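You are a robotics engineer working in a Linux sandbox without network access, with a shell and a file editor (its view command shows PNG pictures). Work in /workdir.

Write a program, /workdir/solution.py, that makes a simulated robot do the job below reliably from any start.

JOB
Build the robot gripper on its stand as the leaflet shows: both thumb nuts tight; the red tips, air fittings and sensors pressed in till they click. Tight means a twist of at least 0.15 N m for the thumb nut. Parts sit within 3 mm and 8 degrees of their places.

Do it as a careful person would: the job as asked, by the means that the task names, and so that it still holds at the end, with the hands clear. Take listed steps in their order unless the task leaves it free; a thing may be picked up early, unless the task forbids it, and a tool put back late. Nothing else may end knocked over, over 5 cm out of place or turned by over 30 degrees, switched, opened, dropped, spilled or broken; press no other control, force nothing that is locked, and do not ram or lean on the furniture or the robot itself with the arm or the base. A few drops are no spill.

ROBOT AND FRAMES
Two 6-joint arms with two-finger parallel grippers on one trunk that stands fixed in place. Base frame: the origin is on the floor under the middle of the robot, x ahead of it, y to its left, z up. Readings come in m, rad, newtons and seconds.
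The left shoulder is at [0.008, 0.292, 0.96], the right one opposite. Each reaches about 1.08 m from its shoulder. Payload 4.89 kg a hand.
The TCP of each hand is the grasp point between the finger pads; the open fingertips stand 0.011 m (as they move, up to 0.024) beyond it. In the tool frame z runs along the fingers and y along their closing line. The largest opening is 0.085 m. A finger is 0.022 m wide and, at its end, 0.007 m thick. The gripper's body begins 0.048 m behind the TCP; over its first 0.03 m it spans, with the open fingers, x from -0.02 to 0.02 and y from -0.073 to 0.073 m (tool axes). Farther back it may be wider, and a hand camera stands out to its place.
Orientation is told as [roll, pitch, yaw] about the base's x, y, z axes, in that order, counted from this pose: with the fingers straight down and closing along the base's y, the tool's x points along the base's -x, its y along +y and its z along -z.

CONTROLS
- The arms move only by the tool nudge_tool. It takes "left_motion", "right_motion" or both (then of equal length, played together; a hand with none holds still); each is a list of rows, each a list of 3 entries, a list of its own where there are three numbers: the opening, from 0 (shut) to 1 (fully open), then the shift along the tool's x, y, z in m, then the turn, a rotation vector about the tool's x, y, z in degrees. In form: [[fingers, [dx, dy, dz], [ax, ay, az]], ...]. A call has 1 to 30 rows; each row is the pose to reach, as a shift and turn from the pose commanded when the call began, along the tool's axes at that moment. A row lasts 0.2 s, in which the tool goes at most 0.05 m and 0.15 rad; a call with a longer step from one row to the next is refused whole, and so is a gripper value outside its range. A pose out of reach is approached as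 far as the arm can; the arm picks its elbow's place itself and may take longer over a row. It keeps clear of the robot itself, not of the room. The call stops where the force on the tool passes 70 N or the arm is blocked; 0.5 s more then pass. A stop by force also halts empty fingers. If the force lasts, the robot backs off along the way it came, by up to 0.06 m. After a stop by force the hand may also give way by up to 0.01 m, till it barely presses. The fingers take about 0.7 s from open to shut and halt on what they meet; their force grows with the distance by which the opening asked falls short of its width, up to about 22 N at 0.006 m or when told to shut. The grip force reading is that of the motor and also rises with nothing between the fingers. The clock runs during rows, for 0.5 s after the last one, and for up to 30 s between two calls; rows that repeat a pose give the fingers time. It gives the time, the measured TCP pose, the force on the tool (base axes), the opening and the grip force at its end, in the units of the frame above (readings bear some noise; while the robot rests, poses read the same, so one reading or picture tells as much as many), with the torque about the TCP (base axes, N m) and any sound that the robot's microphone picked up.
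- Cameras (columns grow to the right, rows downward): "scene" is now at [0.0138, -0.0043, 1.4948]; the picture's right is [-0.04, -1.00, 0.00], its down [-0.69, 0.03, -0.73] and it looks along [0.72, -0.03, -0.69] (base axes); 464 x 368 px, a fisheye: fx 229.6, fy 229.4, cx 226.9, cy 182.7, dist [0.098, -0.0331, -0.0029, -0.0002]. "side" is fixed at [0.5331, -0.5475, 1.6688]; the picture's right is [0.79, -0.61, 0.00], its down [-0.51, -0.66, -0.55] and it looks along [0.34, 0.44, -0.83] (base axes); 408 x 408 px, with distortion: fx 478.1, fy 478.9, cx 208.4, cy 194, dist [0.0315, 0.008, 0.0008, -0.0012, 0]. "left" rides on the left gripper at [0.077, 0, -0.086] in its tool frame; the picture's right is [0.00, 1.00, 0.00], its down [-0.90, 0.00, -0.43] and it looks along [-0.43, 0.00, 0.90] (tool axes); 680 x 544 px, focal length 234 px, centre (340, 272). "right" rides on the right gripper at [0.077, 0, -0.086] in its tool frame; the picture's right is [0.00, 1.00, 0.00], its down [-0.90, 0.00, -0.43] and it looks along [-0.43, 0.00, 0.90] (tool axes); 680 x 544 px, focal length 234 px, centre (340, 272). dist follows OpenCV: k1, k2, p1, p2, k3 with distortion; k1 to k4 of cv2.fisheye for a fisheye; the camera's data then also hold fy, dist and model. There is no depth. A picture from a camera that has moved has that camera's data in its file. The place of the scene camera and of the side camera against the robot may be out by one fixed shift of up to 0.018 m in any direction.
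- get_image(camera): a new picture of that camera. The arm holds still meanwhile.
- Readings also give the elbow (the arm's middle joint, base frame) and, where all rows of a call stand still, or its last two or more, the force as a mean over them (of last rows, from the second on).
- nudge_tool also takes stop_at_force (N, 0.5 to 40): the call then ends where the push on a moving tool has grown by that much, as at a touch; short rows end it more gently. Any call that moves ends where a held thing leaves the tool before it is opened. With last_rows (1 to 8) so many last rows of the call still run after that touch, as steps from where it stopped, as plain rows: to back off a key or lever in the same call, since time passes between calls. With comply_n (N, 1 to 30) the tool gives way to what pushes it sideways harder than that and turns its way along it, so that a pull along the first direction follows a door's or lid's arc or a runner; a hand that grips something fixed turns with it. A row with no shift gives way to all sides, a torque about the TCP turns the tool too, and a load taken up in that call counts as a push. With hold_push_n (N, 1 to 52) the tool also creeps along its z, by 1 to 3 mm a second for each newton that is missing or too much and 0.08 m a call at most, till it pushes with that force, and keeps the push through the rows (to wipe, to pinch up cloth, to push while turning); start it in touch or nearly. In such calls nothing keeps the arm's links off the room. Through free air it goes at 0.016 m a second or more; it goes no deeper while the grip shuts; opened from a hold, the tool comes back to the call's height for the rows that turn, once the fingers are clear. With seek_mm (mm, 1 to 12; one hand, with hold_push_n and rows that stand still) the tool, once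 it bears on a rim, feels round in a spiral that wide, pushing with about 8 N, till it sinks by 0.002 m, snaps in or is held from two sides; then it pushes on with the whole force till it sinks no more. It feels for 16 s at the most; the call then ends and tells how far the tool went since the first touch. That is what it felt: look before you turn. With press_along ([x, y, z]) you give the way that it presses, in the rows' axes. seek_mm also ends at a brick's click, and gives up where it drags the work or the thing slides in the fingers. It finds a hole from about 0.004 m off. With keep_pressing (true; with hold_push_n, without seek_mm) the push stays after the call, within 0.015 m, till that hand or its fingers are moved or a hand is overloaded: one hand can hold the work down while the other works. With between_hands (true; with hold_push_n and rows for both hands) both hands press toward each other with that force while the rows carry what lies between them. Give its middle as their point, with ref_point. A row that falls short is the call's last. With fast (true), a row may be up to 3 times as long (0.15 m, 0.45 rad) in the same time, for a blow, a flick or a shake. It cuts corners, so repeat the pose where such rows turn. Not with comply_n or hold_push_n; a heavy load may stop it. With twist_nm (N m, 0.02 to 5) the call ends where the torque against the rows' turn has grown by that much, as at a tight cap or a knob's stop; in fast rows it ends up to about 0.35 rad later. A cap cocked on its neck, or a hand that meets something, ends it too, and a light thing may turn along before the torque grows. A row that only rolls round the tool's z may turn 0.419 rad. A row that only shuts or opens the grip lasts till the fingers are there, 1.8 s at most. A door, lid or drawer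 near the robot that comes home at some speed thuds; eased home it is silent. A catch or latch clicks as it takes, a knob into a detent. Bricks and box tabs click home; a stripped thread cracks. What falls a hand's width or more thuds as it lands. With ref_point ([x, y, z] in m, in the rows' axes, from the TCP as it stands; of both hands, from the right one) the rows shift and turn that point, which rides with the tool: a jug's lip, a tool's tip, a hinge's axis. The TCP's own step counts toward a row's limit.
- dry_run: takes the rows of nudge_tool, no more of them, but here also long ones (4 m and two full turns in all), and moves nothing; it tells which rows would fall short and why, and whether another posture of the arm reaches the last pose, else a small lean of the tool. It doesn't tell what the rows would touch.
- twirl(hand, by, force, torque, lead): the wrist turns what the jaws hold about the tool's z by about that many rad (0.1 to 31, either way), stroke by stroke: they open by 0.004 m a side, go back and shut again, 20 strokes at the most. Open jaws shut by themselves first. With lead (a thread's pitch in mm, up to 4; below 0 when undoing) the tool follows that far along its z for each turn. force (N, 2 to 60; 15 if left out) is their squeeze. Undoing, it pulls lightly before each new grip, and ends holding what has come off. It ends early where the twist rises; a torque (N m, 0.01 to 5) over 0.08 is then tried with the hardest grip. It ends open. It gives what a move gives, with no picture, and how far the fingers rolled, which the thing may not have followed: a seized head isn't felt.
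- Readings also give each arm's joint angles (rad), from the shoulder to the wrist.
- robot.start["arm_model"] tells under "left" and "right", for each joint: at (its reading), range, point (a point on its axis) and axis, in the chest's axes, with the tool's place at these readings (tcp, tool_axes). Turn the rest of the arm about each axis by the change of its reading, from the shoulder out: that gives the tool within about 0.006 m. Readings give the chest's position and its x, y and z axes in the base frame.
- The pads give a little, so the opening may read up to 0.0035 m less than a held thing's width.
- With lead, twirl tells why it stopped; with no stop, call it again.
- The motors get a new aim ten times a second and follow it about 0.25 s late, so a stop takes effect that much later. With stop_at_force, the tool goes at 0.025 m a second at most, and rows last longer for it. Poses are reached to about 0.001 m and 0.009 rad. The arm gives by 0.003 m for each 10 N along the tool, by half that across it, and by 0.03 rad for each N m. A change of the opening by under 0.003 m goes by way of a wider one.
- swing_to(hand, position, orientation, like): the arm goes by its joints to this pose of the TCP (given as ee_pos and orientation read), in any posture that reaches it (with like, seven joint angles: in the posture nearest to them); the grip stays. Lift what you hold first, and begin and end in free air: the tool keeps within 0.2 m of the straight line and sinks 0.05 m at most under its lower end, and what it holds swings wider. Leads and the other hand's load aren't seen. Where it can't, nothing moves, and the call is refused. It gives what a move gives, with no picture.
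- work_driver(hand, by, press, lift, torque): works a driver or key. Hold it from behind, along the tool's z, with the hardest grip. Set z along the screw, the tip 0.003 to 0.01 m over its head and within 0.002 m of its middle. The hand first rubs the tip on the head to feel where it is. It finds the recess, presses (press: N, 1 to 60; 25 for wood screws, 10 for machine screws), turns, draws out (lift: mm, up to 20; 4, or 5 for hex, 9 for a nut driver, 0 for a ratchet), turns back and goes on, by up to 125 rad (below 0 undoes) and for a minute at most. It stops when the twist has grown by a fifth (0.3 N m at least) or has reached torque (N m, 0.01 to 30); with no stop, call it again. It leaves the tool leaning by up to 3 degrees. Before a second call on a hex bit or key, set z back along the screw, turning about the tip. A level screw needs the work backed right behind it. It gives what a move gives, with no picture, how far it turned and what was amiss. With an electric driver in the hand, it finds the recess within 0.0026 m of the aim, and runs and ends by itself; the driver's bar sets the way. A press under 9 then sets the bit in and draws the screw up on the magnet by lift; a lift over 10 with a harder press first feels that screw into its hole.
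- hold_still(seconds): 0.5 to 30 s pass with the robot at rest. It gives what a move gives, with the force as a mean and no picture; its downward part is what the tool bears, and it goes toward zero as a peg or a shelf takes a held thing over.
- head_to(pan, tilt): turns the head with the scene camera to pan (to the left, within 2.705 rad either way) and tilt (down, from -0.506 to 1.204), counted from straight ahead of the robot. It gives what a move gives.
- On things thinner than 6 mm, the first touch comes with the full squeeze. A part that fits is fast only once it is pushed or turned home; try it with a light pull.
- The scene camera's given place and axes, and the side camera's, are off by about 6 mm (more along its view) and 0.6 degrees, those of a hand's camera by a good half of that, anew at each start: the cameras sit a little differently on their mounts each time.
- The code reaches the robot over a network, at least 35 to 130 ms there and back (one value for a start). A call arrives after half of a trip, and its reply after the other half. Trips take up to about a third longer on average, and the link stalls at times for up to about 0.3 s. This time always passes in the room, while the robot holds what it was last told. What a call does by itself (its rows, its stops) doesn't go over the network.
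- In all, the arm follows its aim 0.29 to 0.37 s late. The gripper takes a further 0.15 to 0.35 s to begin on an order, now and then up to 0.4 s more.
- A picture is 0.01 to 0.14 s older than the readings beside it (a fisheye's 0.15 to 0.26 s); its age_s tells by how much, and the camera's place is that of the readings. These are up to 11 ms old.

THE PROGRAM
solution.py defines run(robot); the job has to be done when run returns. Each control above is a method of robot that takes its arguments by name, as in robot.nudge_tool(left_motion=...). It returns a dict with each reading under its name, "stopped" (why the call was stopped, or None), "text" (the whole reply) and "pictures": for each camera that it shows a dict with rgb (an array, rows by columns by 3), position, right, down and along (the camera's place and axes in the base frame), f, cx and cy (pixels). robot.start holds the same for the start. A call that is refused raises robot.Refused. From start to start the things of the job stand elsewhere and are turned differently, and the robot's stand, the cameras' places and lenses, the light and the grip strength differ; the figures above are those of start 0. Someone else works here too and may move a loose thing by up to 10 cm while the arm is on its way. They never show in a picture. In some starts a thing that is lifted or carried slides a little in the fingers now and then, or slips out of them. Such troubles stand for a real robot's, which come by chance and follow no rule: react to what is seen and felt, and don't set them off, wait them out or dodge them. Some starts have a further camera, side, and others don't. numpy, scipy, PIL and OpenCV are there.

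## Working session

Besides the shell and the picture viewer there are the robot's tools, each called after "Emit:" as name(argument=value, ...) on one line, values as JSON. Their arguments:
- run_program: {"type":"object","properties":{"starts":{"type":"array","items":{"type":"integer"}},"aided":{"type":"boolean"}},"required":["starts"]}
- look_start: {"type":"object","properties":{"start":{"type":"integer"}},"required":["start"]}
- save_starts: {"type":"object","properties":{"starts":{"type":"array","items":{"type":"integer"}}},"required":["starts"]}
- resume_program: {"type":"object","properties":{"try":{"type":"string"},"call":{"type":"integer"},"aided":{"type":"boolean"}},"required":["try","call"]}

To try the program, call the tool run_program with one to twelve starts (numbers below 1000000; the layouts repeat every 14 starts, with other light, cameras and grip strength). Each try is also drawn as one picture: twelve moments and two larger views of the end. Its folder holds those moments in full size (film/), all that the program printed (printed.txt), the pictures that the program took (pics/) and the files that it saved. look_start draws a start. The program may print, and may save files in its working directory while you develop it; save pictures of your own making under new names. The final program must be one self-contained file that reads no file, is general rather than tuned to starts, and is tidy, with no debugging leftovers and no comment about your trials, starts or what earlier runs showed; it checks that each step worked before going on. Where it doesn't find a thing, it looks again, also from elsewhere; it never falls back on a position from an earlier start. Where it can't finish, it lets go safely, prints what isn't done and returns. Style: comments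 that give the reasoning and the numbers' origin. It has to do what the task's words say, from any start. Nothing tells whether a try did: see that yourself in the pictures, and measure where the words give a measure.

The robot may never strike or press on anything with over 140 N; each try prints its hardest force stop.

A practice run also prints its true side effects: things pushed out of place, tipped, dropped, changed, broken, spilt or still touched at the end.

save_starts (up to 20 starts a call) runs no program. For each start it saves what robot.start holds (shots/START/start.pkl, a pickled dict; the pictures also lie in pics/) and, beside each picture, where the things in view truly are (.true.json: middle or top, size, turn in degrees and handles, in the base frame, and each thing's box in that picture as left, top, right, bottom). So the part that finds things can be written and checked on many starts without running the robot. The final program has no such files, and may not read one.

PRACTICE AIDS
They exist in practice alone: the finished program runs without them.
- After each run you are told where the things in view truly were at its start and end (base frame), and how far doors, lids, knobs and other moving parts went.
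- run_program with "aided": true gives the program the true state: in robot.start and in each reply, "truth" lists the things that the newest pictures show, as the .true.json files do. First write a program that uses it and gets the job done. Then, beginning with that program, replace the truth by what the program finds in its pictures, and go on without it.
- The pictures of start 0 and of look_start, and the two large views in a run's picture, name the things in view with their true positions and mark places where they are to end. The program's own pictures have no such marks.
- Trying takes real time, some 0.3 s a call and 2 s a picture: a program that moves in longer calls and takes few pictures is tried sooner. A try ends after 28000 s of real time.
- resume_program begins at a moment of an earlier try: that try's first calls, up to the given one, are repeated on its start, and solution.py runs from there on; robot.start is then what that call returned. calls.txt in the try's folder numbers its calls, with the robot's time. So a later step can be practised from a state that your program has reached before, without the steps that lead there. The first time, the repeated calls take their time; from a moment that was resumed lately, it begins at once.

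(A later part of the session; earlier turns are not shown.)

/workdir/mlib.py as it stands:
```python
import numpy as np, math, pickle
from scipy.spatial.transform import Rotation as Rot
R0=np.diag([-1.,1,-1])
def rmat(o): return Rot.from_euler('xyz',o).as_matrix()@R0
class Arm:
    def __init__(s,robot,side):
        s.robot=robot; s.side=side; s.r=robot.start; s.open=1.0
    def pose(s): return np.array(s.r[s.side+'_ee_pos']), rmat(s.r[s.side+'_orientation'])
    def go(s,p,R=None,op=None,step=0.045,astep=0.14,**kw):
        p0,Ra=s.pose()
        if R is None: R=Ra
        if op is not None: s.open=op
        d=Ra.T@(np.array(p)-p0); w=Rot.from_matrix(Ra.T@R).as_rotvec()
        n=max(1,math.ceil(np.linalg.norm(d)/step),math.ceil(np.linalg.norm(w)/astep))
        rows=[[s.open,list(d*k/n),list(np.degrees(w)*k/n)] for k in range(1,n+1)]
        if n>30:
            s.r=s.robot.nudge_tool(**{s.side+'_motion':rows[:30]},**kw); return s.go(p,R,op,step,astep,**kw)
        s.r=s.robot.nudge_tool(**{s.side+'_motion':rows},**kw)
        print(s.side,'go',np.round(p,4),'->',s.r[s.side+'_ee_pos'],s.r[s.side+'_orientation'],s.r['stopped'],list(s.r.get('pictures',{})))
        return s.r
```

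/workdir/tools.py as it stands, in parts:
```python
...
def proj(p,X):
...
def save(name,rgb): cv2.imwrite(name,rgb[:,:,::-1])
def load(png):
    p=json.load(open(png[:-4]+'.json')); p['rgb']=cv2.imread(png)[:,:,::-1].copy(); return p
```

View /workdir/runs/004_start0/film.png

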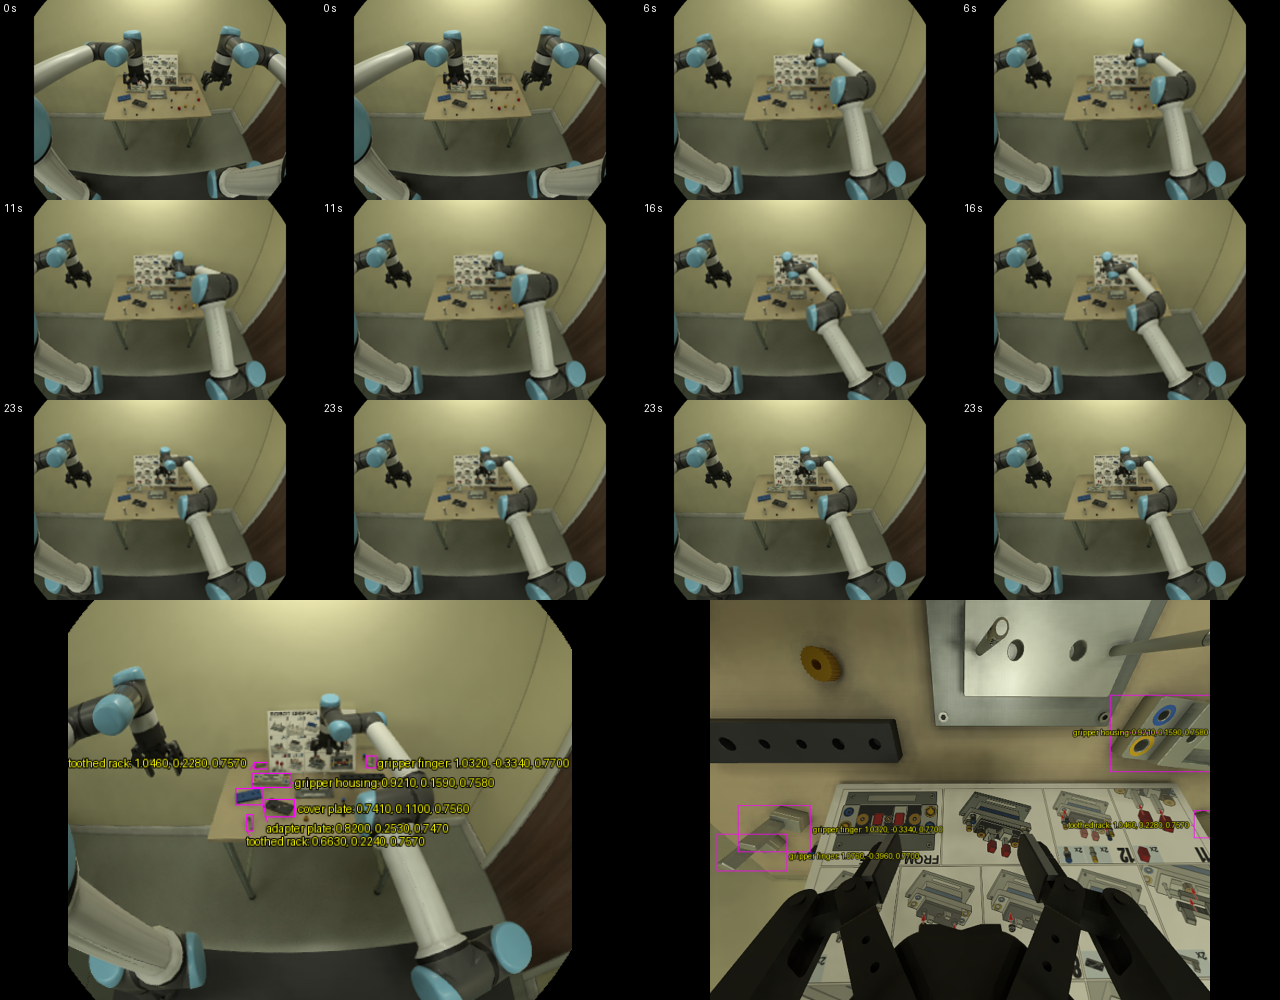

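```bash
cd /workdir; cat > leaf.py <<'E'
from tools import *
def leaf(p,h0,h1,y0,y1,res):
    up=np.array([0.455,0,0.89])
    H,Y=np.meshgrid(np.arange(h1,h0,-res),np.arange(y1,y0,-res),indexing='ij')
    X=np.array([0.961,0,0.74])+H[...,None]*up+Y[...,None]*np.array([0,1,0])
    uv=proj(p,X).astype(np.float32)
    return cv2.remap(p['rgb'],uv[...,0],uv[...,1],cv2.INTER_LANCZOS4)
E
python3 -c "
from leaf import *
for n in ['011','013','016']:
    p=load(f'runs/004_start0/pics/{n}_right.png')
    save(f'v/l{n}.png',leaf(p,-0.01,0.32,-0.26,0.17,0.0003))
"
```

```text
(no output)
```

View /workdir/v/l016.png

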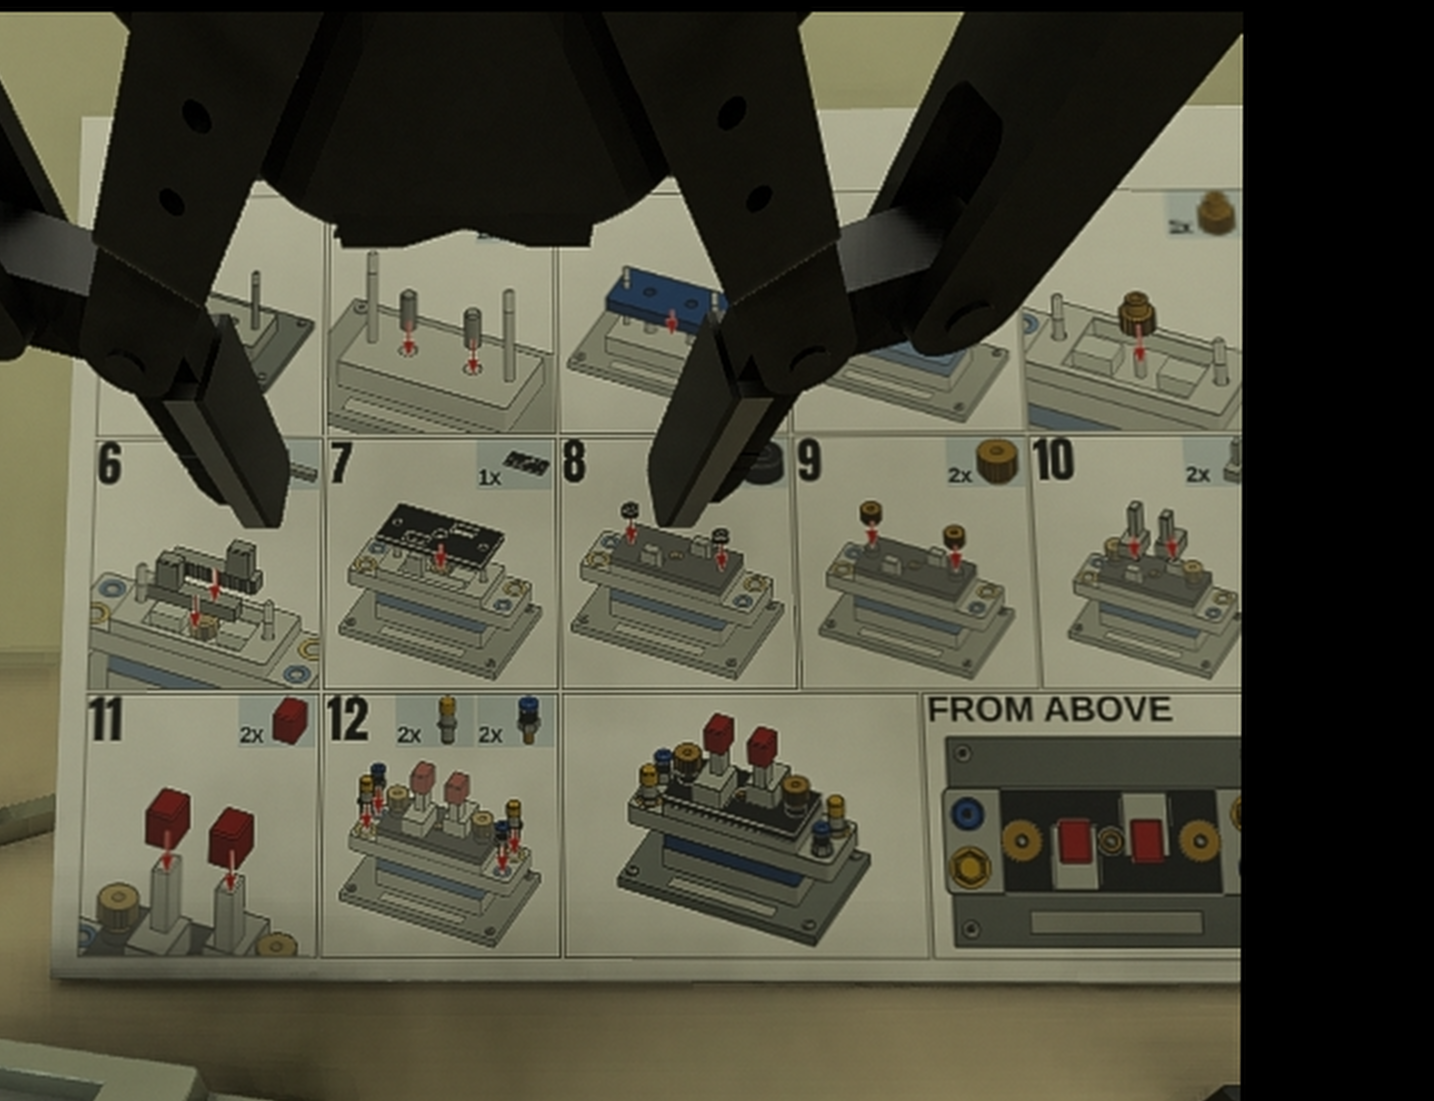

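```bash
cd /workdir; python3 -c "
from leaf import *
p=load(f'runs/004_start0/pics/006_right.png')
a=leaf(p,0.08,0.27,-0.26,0.17,0.00025)
p=load(f'runs/004_start0/pics/011_right.png')
b=leaf(p,0.0,0.17,-0.26,0.17,0.00025)
save('v/a.png',np.vstack([a,b]))
"
```

```text
(no output)
```

View /workdir/v/a.png

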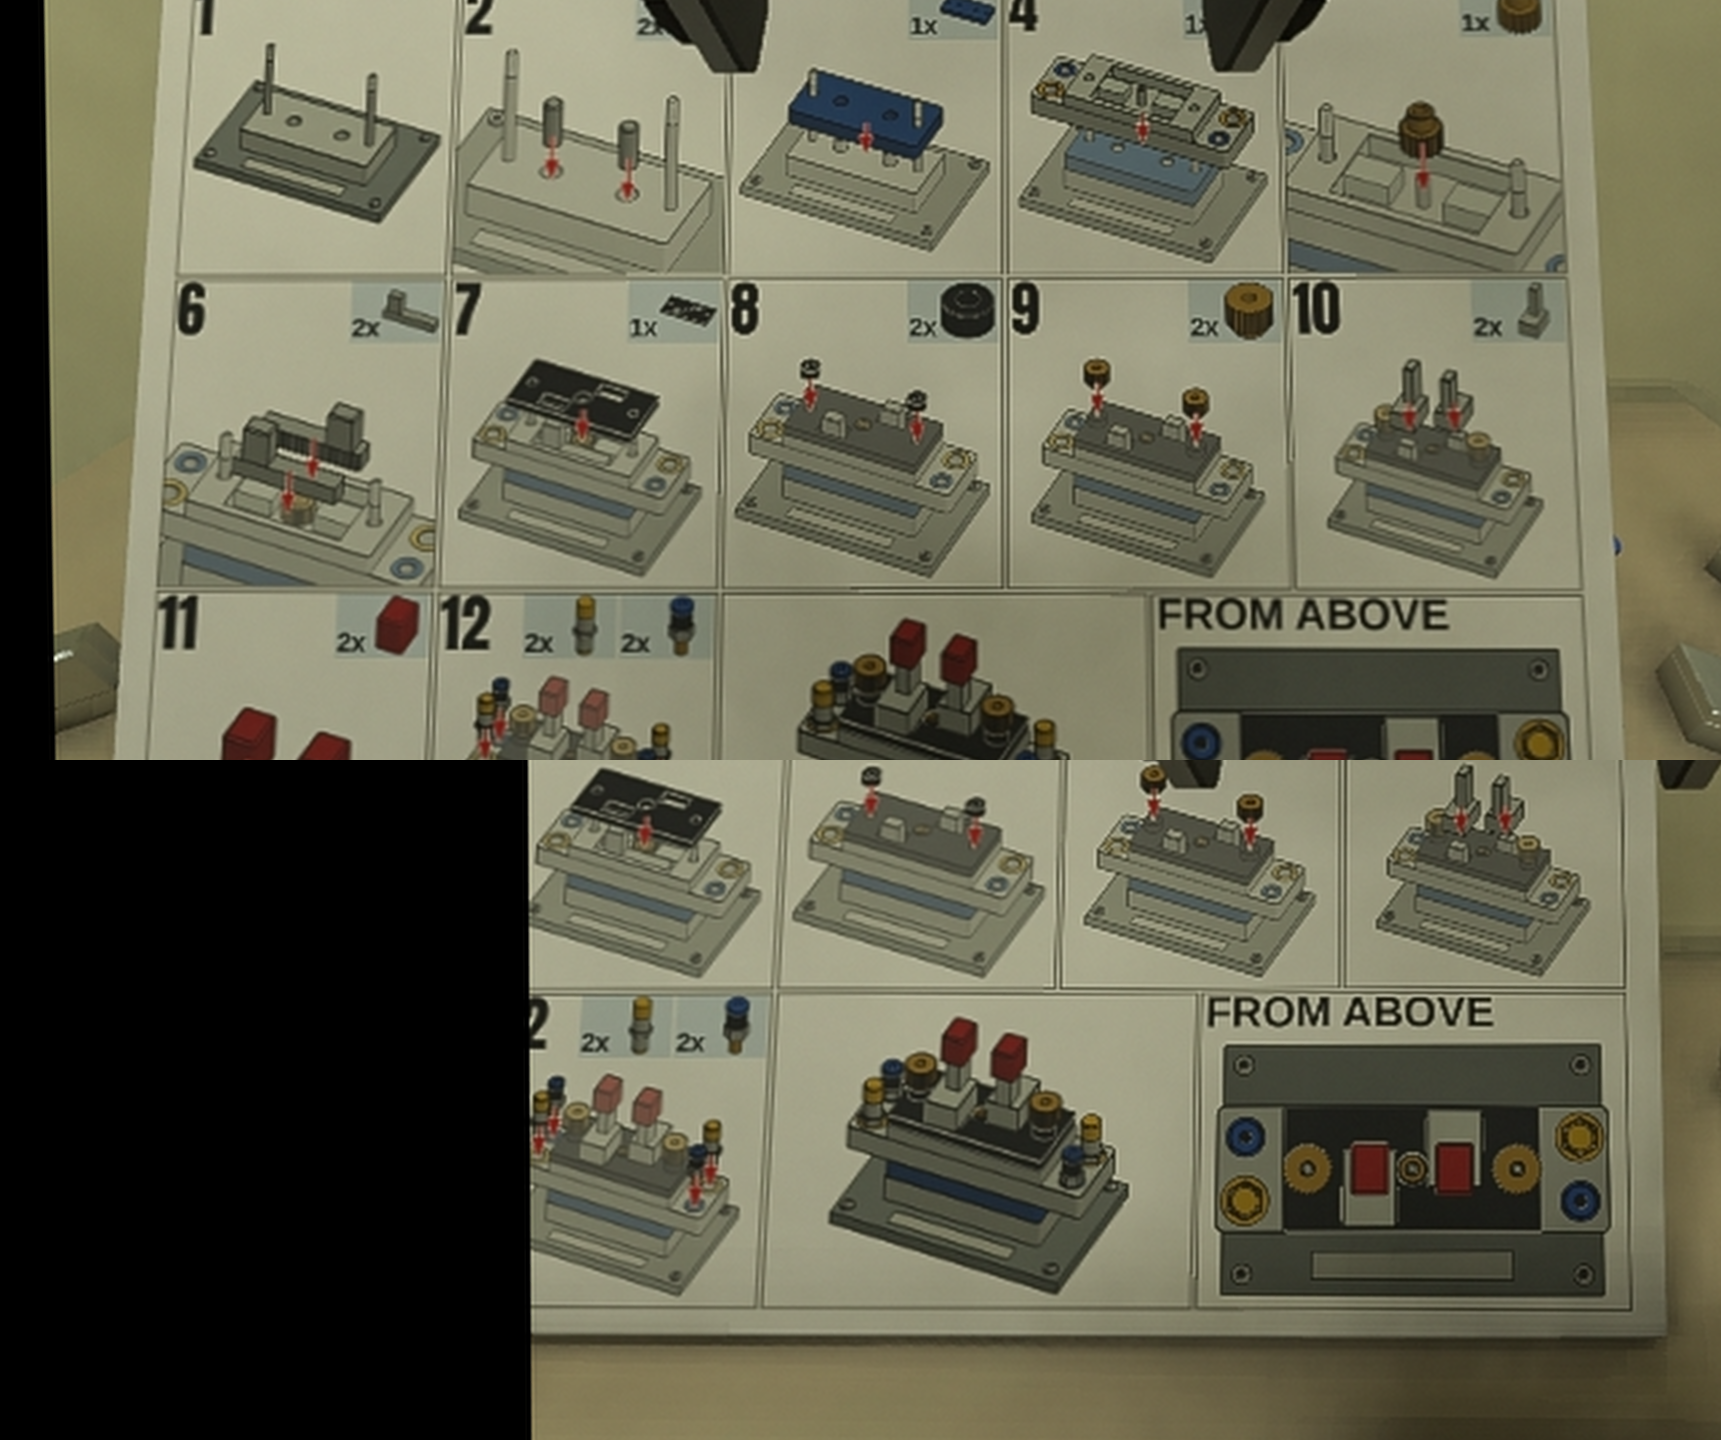

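```bash
cd /workdir
cat > e2.py <<'E'
def run(robot):
    R=Arm(robot,'right'); L=Arm(robot,'left')
    log=[]
    def pic(A,tag):
        r=robot.get_image(camera=A.side); p=r['pictures'][A.side]
        p=dict(p); p['tag']=tag; p['side']=A.side; p['tcp']=r.get(A.side+'_ee_pos',A.r[A.side+'_ee_pos']); p['ori']=r.get(A.side+'_orientation',A.r[A.side+'_orientation']); log.append(p)
        if len(log)==1: print(r.keys())
    L.go([0.55,0.4,1.1],rmat([0,0,0]))
    T=[0.835,-0.045,0.90]
    R.go(T,rmat([0,0,0]))
    for k in range(3):
        R.r=robot.hold_still(seconds=0.5); print(R.r['right_ee_pos'],R.r['right_orientation'])
    for k in range(4): R.go(T,rmat([0,0,0]))
    for d in (0.0002,0.0005,0.001,-0.0002,-0.0005,-0.001):
        R.r=robot.nudge_tool(right_motion=[[1,[d,d,d],[0,0,d*500]]]); print(d,R.r['right_ee_pos'],R.r['right_orientation'],R.r['t'])
    for yaw in (0,60,120,170,90,-60,-120):
        Rm=rmat([0,0,math.radians(yaw)])
        c=np.array([0.835,-0.045,0.87])-Rm@np.array([0.04,0,0])
        if yaw==-60: R.go(c,rmat([0,0,0]))
        R.go(c,Rm); R.r=robot.hold_still(seconds=0.5); pic(R,'stand')
    R.go([0.8,-0.1,0.87],rmat([0,0,0]))
    for name,x,y,h in [('dowel',0.817,-0.305,0.03),('nut',0.695,-0.267,0.02),('tip',0.768,-0.403,0.025),('fit',0.754,-0.158,0.04),('sensor',0.861,-0.411,0.05),('collar',0.693,-0.153,0.01),('pinion',0.676,-0.001,0.02)]:
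        for yaw in (0,70):
            Rm=rmat([0,0,math.radians(yaw)])
            R.go([x,y,0.83],Rm); R.go([x,y,0.765+h*0.3],Rm); pic(R,name); R.go([x,y,0.83],Rm)
    R.go([0.6,-0.4,1.0],rmat([0,0,0]))
    for name,x,y,h in [('cover',0.741,0.11,0.79),('rack',0.663,0.224,0.79),('adapter',0.82,0.253,0.79),('housing',0.921,0.159,0.80)]:
        for yaw in (0,-70,70):
            Rm=rmat([0,0,math.radians(yaw)])
            c=np.array([x,y,h])-Rm@np.array([0.03,0,0])
            L.go([c[0],c[1],0.87],Rm); L.go(c,Rm); pic(L,name); L.go([c[0],c[1],0.87],Rm)
    pickle.dump(log,open('log.pkl','wb'))
E
cat mlib.py e2.py > solution.py
```

```text
(no output)
```

Emit:
run_program(starts=[0])

```text
start 0: the program ran to its end; ended at 186 s after 143 calls; force stops 0; side effects: none; picture: runs/005_start0/film.png
truly, at the start (base frame, m): adapter plate middle [0.82, 0.253, 0.747], turned -74.0 degrees; gripper housing middle [0.921, 0.159, 0.758], turned -96.0 degrees; pinion middle [0.676, -0.001, 0.75], turned -23.0 degrees; cover plate middle [0.741, 0.11, 0.756], turned -117.0 degrees; short dowel middle [0.832, -0.317, 0.754], turned -128.0 degrees; toothed rack middle [0.663, 0.224, 0.757], turned 18.0 degrees; spacer collar middle [0.628, 0.126, 0.744], turned -130.0 degrees; gripper finger middle [1.032, -0.334, 0.77], turned -23.0 degrees; short dowel middle [0.802, -0.294, 0.754], turned -35.0 degrees; toothed rack middle [1.046, 0.228, 0.757], turned 116.0 degrees; spacer collar middle [0.693, -0.153, 0.744], turned -48.0 degrees; gripper finger middle [1.076, -0.396, 0.77], turned -78.0 degrees; thumb nut middle [0.695, -0.267, 0.749], turned 68.0 degrees; finger tip middle [0.768, -0.403, 0.751], turned 134.0 degrees; air fitting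 middle [0.754, -0.158, 0.759], turned 172.0 degrees; jaw sensor middle [0.861, -0.411, 0.764], turned -87.0 degrees
truly, at the end (base frame, m): adapter plate middle [0.734, 0.263, 0.747], turned -76.0 degrees; gripper housing middle [0.921, 0.159, 0.758], turned -96.0 degrees; pinion middle [0.676, -0.001, 0.75], turned -23.0 degrees; cover plate middle [0.741, 0.11, 0.756], turned -117.0 degrees; short dowel middle [0.832, -0.317, 0.754], turned -128.0 degrees; toothed rack middle [0.663, 0.224, 0.757], turned 18.0 degrees; spacer collar middle [0.628, 0.126, 0.744], turned -130.0 degrees; gripper finger middle [1.032, -0.334, 0.77], turned -23.0 degrees; short dowel middle [0.802, -0.294, 0.754], turned -35.0 degrees; toothed rack middle [1.046, 0.228, 0.757], turned 116.0 degrees; spacer collar middle [0.693, -0.153, 0.744], turned -48.0 degrees; gripper finger middle [1.076, -0.396, 0.77], turned -78.0 degrees; thumb nut middle [0.695, -0.267, 0.749], turned 68.0 degrees; finger tip middle [0.768, -0.403, 0.751], turned 134.0 degrees; air fitting middle [0.754, -0.158, 0.759], turned 172.0 degrees; jaw sensor middle [0.861, -0.411, 0.764], turned -87.0 degrees
-> [0.7499, 0.1377, 0.7896] [0.0, 0.002, 1.22] None []
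left go [0.7513 0.1382 0.87  ] -> [0.7524, 0.1398, 0.8718] [0.002, -0.005, 1.22] None []
left go [0.693 0.224 0.87 ] -> [0.6937, 0.2223, 0.8693] [-0.007, 0.0, -0.001] None []
left go [0.693 0.224 0.79 ] -> [0.6926, 0.2248, 0.7915] [0.003, 0.002, 0.0] None []
left go [0.693 0.224 0.87 ] -> [0.6939, 0.2256, 0.8687] [0.002, 0.0, 0.0] None []
left go [0.6733 0.1958 0.87  ] -> [0.6724, 0.1942, 0.8702] [0.003, 0.0, -1.22] None []
left go [0.6733 0.1958 0.79  ] -> [0.6736, 0.1949, 0.7888] [0.0, 0.001, -1.227] None []
left go [0.6733 0.1958 0.87  ] -> [0.6726, 0.198, 0.8706] [0.002, 0.002, -1.218] None []
left go [0.6733 0.2522 0.87  ] -> [0.6734, 0.2508, 0.8701] [-0.005, 0.007, 1.223] None []
left go [0.6733 0.2522 0.79  ] -> [0.6727, 0.2507, 0.7894] [0.007, 0.002, 1.222] None []
left go [0.6733 0.2522 0.87  ] -> [0.6726, 0.2519, 0.8701] [-0.002, 0.0, 1.222] None []
left go [0.85  0.253 0.87 ] -> [0.8508, 0.2546, 0.8705] [0.003, 0.0, -0.004] None []
left go [0.85  0.253 0.79 ] -> [0.8486, 0.2539, 0.7914] [0.003, 0.002, -0.002] None []
left go [0.85  0.253 0.87 ] -> [0.8504, 0.2524, 0.8699] [-0.006, 0.0, 0.007] None []
left go [0.8303 0.2248 0.87  ] -> [0.831, 0.2246, 0.8679] [0.0, 0.0, -1.224] None []
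left go [0.8303 0.2248 0.79  ] -> [0.8278, 0.2249, 0.7923] [0.0, 0.0, -1.222] None []
left go [0.8303 0.2248 0.87  ] -> [0.8321, 0.2249, 0.8694] [0.0, 0.0, -1.222] None []
left go [0.8303 0.2812 0.87  ] -> [0.8302, 0.2811, 0.8688] [-0.001, -0.002, 1.222] None []
left go [0.8303 0.2812 0.79  ] -> [0.8301, 0.282, 0.7904] [-0.002, -0.002, 1.218] None []
left go [0.8303 0.2812 0.87  ] -> [0.8297, 0.281, 0.8716] [0.0, -0.002, 1.228] None []
left go [0.951 0.159 0.87 ] -> [0.9382, 0.1713, 0.8684] [0.002, 0.0, 0.136] None []
left go [0.951 0.159 0.8  ] -> [0.9471, 0.1626, 0.81] [-0.007, -0.007, 0.023] None []
left go [0.951 0.159 0.87 ] -> [0.9452, 0.1626, 0.8307] [-0.007, -0.011, 0.014] None []
left go [0.9313 0.1308 0.87  ] -> [0.9373, 0.145, 0.8489] [0.0, -0.014, -0.602] None []
left go [0.9313 0.1308 0.8   ] -> [0.9311, 0.1316, 0.8005] [0.002, 0.002, -1.223] None []
left go [0.9313 0.1308 0.87  ] -> [0.9289, 0.1325, 0.8582] [0.005, 0.001, -1.222] None []
left go [0.9313 0.1872 0.87  ] -> [0.9316, 0.1856, 0.8689] [0.004, 0.005, 1.22] None []
left go [0.9313 0.1872 0.8   ] -> [0.9321, 0.1888, 0.801] [-0.005, 0.002, 1.218] None []
left go [0.9313 0.1872 0.87  ] -> [0.9321, 0.1847, 0.8702] [0.0, -0.003, 1.225] None []
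```

```bash
cd /workdir; d=$(ls -d runs/* | tail -1); ls $d; head -24 $d/printed.txt
```

```text
calls.txt
film
film.png
log.pkl
pics
printed.txt
solution.py
left go [0.55 0.4  1.1 ] -> [0.5502, 0.4006, 1.1016] [-0.003, 0.0, 0.0] None []
right go [ 0.835 -0.045  0.9  ] -> [0.8342, -0.0449, 0.9016] [0.001, 0.0, 0.0] None []
[0.8342, -0.045, 0.9017] [0.0, 0.0, 0.0]
[0.8343, -0.045, 0.9017] [0.0, 0.0, 0.0]
[0.8343, -0.045, 0.9017] [0.0, 0.0, 0.0]
right go [ 0.835 -0.045  0.9  ] -> [0.8353, -0.0441, 0.8989] [0.0, 0.0, 0.0] None []
right go [ 0.835 -0.045  0.9  ] -> [0.8353, -0.0447, 0.8997] [0.001, 0.0, 0.0] None []
right go [ 0.835 -0.045  0.9  ] -> [0.8353, -0.0458, 0.8996] [0.0, 0.0, 0.0] None []
right go [ 0.835 -0.045  0.9  ] -> [0.8353, -0.045, 0.9] [0.0, 0.0, 0.0] None []
0.0002 [0.8353, -0.045, 0.8999] [0.0, 0.0, 0.0] 15.0
0.0005 [0.8353, -0.045, 0.8999] [0.002, 0.0, -0.009] 15.9
0.001 [0.8341, -0.0438, 0.8986] [0.0, 0.0, -0.017] 16.8
-0.0002 [0.8341, -0.0439, 0.8987] [0.002, 0.0, -0.017] 17.8
-0.0005 [0.8352, -0.045, 0.8996] [0.002, 0.0, -0.009] 18.7
-0.001 [0.8352, -0.0451, 0.9008] [0.001, 0.0, 0.0] 19.6
right go [ 0.875 -0.045  0.87 ] -> [0.8744, -0.0452, 0.8699] [0.001, 0.0, 0.0] None []
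dict_keys(['stopped', 'text', 'taken', 'pictures'])
right go [ 0.855  -0.0104  0.87  ] -> [0.8562, -0.0101, 0.8701] [0.0, 0.0, 1.049] None []
right go [ 0.815  -0.0104  0.87  ] -> [0.8142, -0.0106, 0.8686] [0.002, 0.002, 2.098] None []
right go [ 0.7956 -0.0381  0.87  ] -> [0.7963, -0.0386, 0.8708] [0.0, 0.003, 2.969] None []
right go [ 0.835 -0.005  0.87 ] -> [0.8343, -0.0045, 0.8703] [0.0, 0.003, 1.567] None []
right go [ 0.855  -0.0796  0.87  ] -> [0.8548, -0.0793, 0.8694] [0.002, 0.003, -0.003] None []
right go [ 0.855  -0.0796  0.87  ] -> [0.8558, -0.0794, 0.8707] [0.005, -0.002, -1.047] None []
right go [ 0.815  -0.0796  0.87  ] -> [0.8139, -0.0798, 0.8707] [0.002, -0.001, -2.096] None []
```

```bash
cd /workdir; python3 -c "
from tools import *
log=pickle.load(open('runs/005_start0/log.pkl','rb'))
print([(i,p['tag']) for i,p in enumerate(log)])
save('v/a.png',np.vstack([np.hstack([log[0]['rgb'],log[1]['rgb']]),np.hstack([log[3]['rgb'],log[4]['rgb']])]))
ims=[cv2.resize(p['rgb'][280:420,270:410],None,fx=3,fy=3,interpolation=cv2.INTER_CUBIC) for p in log[7:21]]
ims+=[ims[0]*0]*2
save('v/b.png',np.vstack([np.hstack(ims[i*4:i*4+4]) for i in range(4)]))
"
```

```text
[(0, 'stand'), (1, 'stand'), (2, 'stand'), (3, 'stand'), (4, 'stand'), (5, 'stand'), (6, 'stand'), (7, 'dowel'), (8, 'dowel'), (9, 'nut'), (10, 'nut'), (11, 'tip'), (12, 'tip'), (13, 'fit'), (14, 'fit'), (15, 'sensor'), (16, 'sensor'), (17, 'collar'), (18, 'collar'), (19, 'pinion'), (20, 'pinion'), (21, 'cover'), (22, 'cover'), (23, 'cover'), (24, 'rack'), (25, 'rack'), (26, 'rack'), (27, 'adapter'), (28, 'adapter'), (29, 'adapter'), (30, 'housing'), (31, 'housing'), (32, 'housing')]
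```

View /workdir/v/a.png

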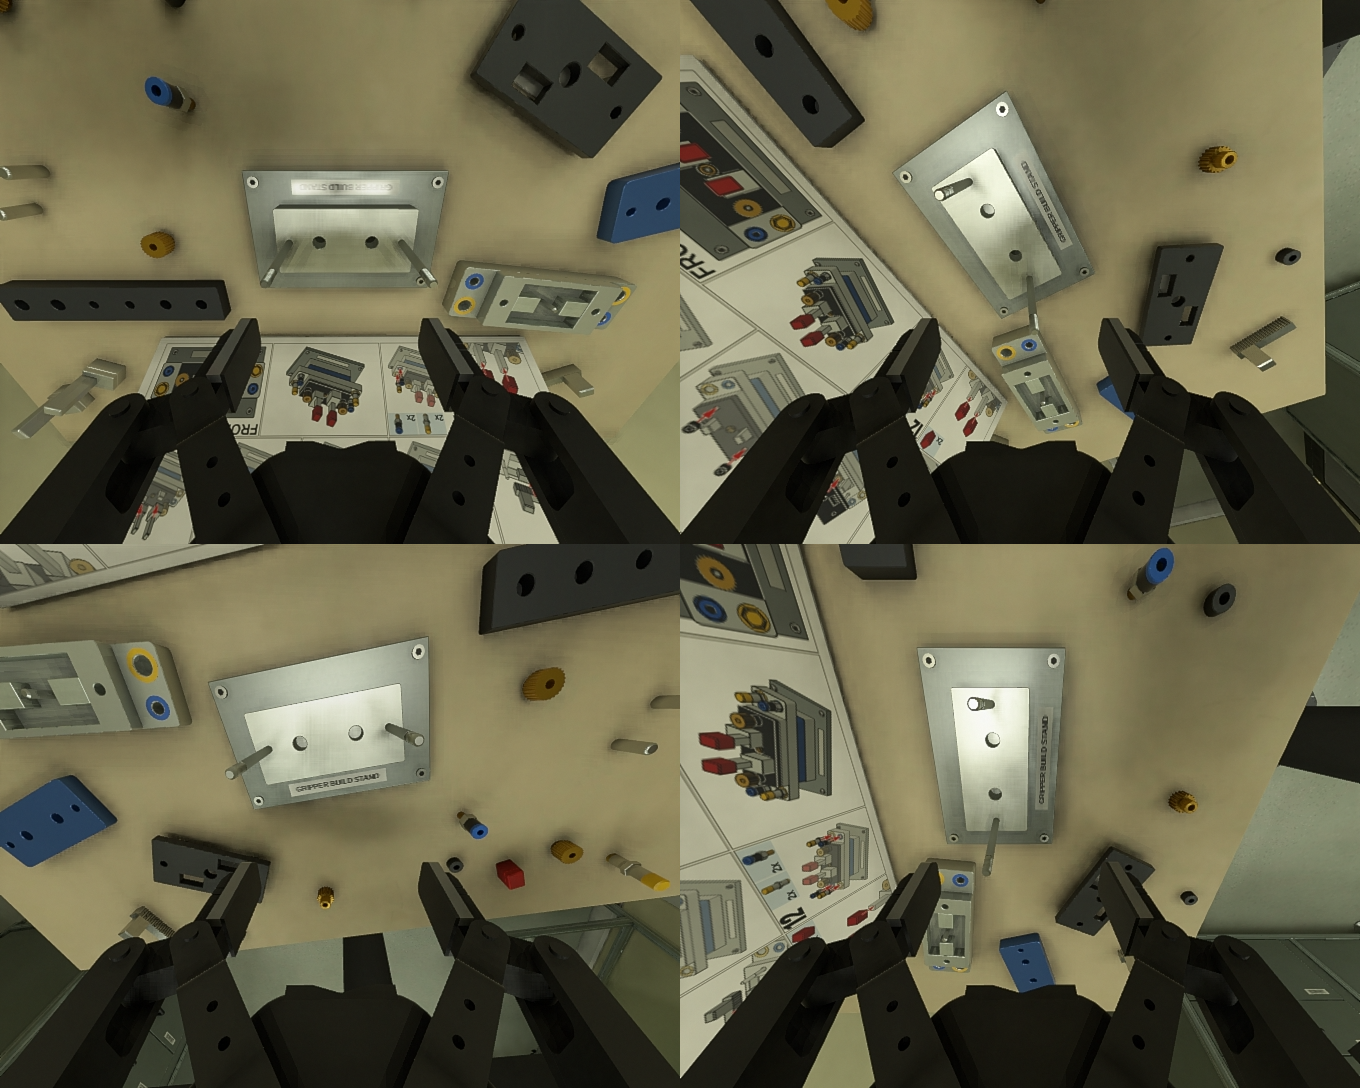

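View /workdir/v/b.png

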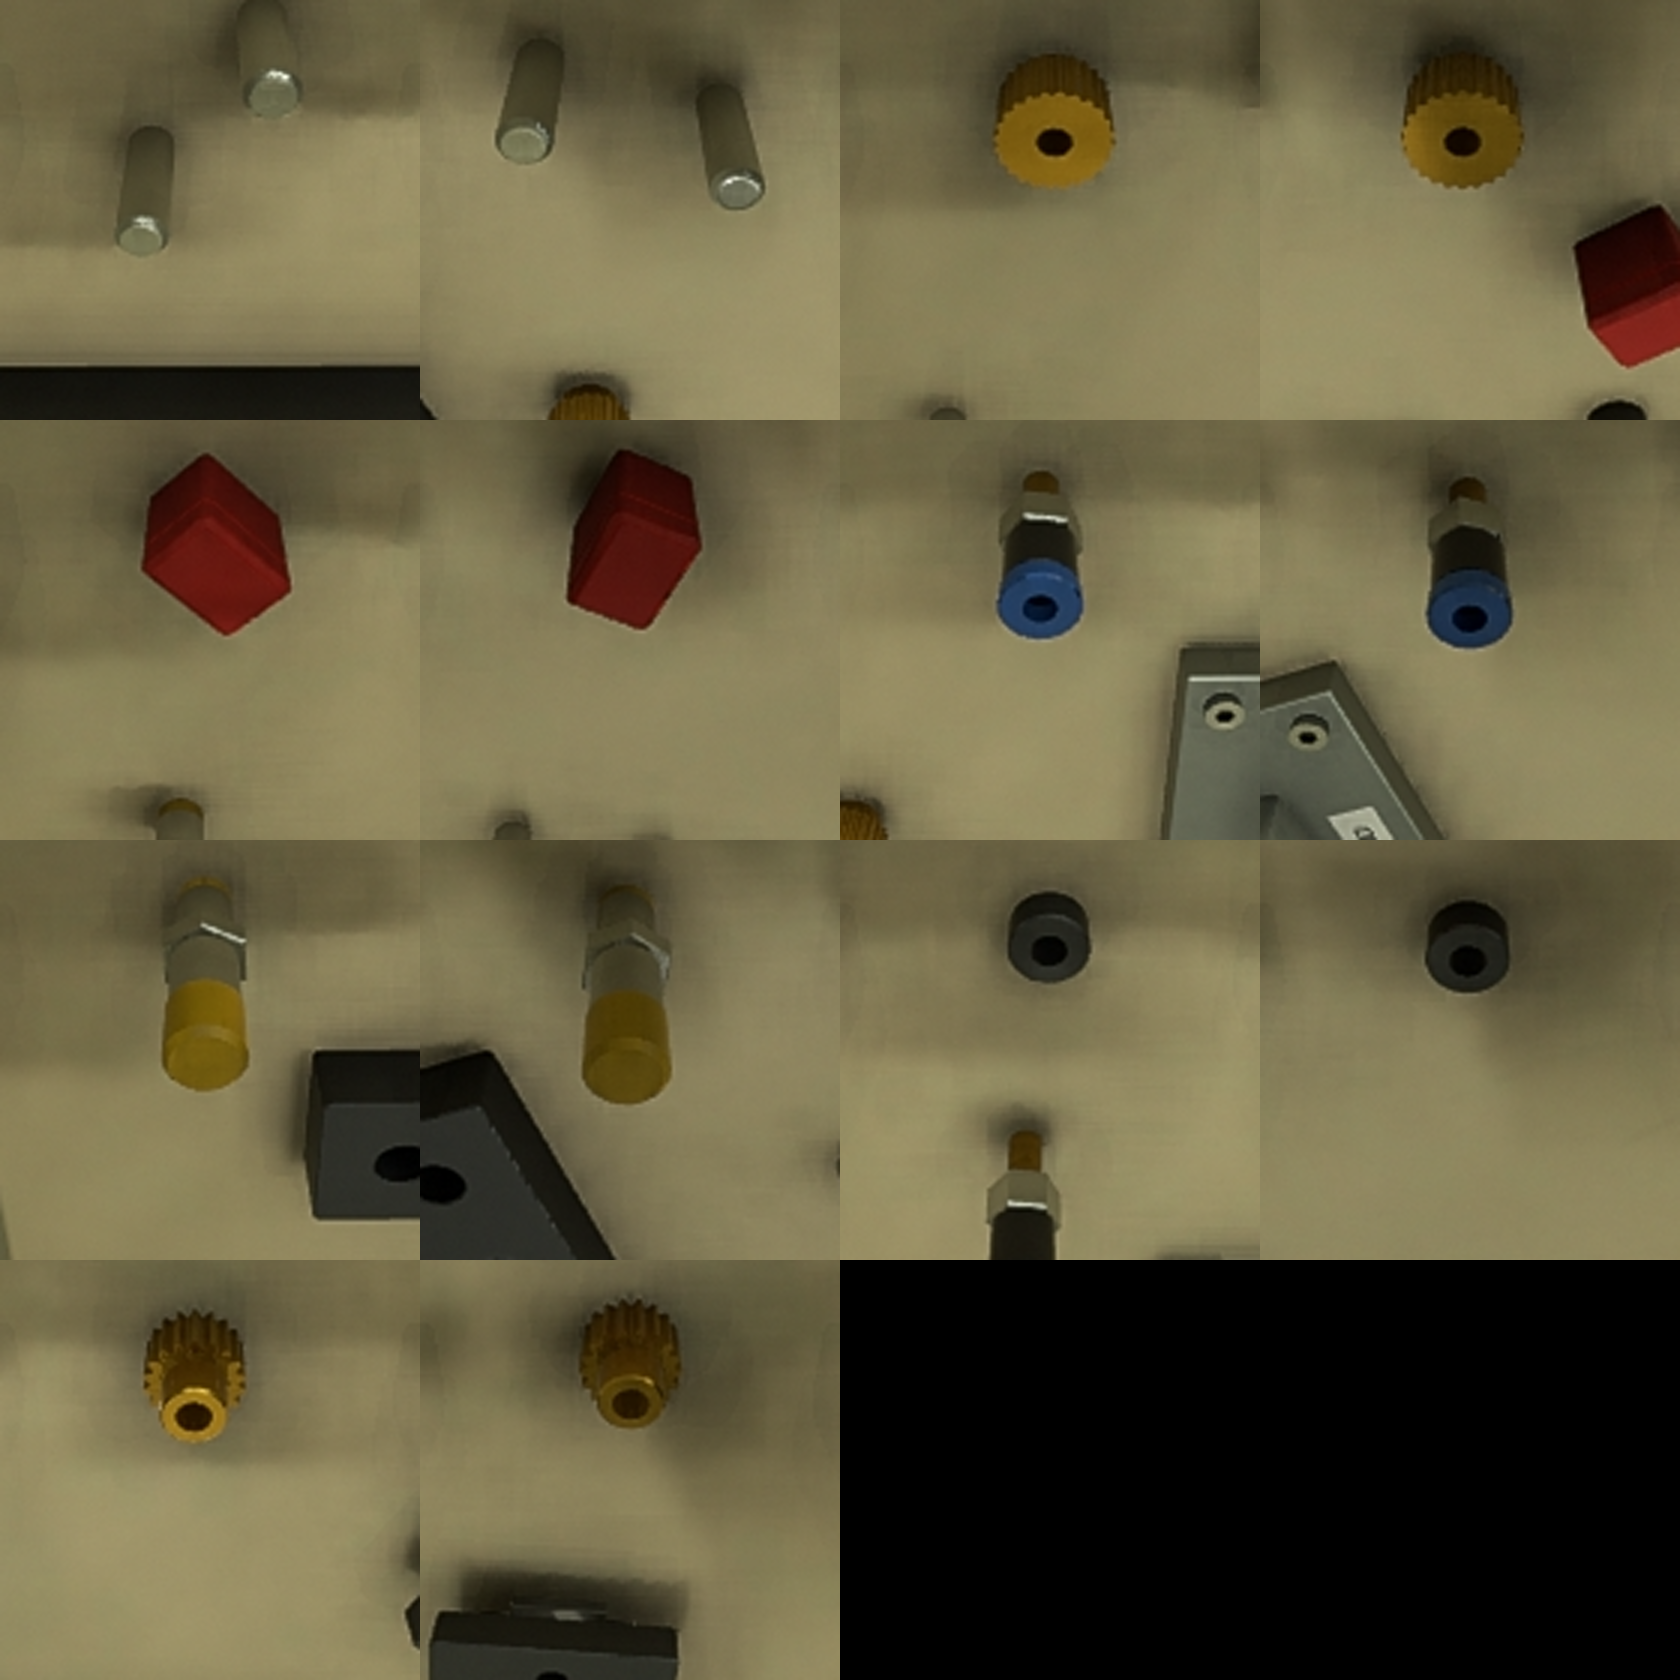

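```bash
cd /workdir; python3 -c "
from tools import *
log=pickle.load(open('runs/005_start0/log.pkl','rb'))
def g(im): return (255*(im/255.)**0.7).astype(np.uint8)
ims=[g(cv2.resize(log[i]['rgb'][170:440,170:510],None,fx=1.7,fy=1.7,interpolation=cv2.INTER_CUBIC)) for i in (21,22,23,24,25,26,30,31,32)]
save('v/b.png',np.vstack([np.hstack(ims[i*3:i*3+3]) for i in range(3)]))
"
```

```text
(no output)
```

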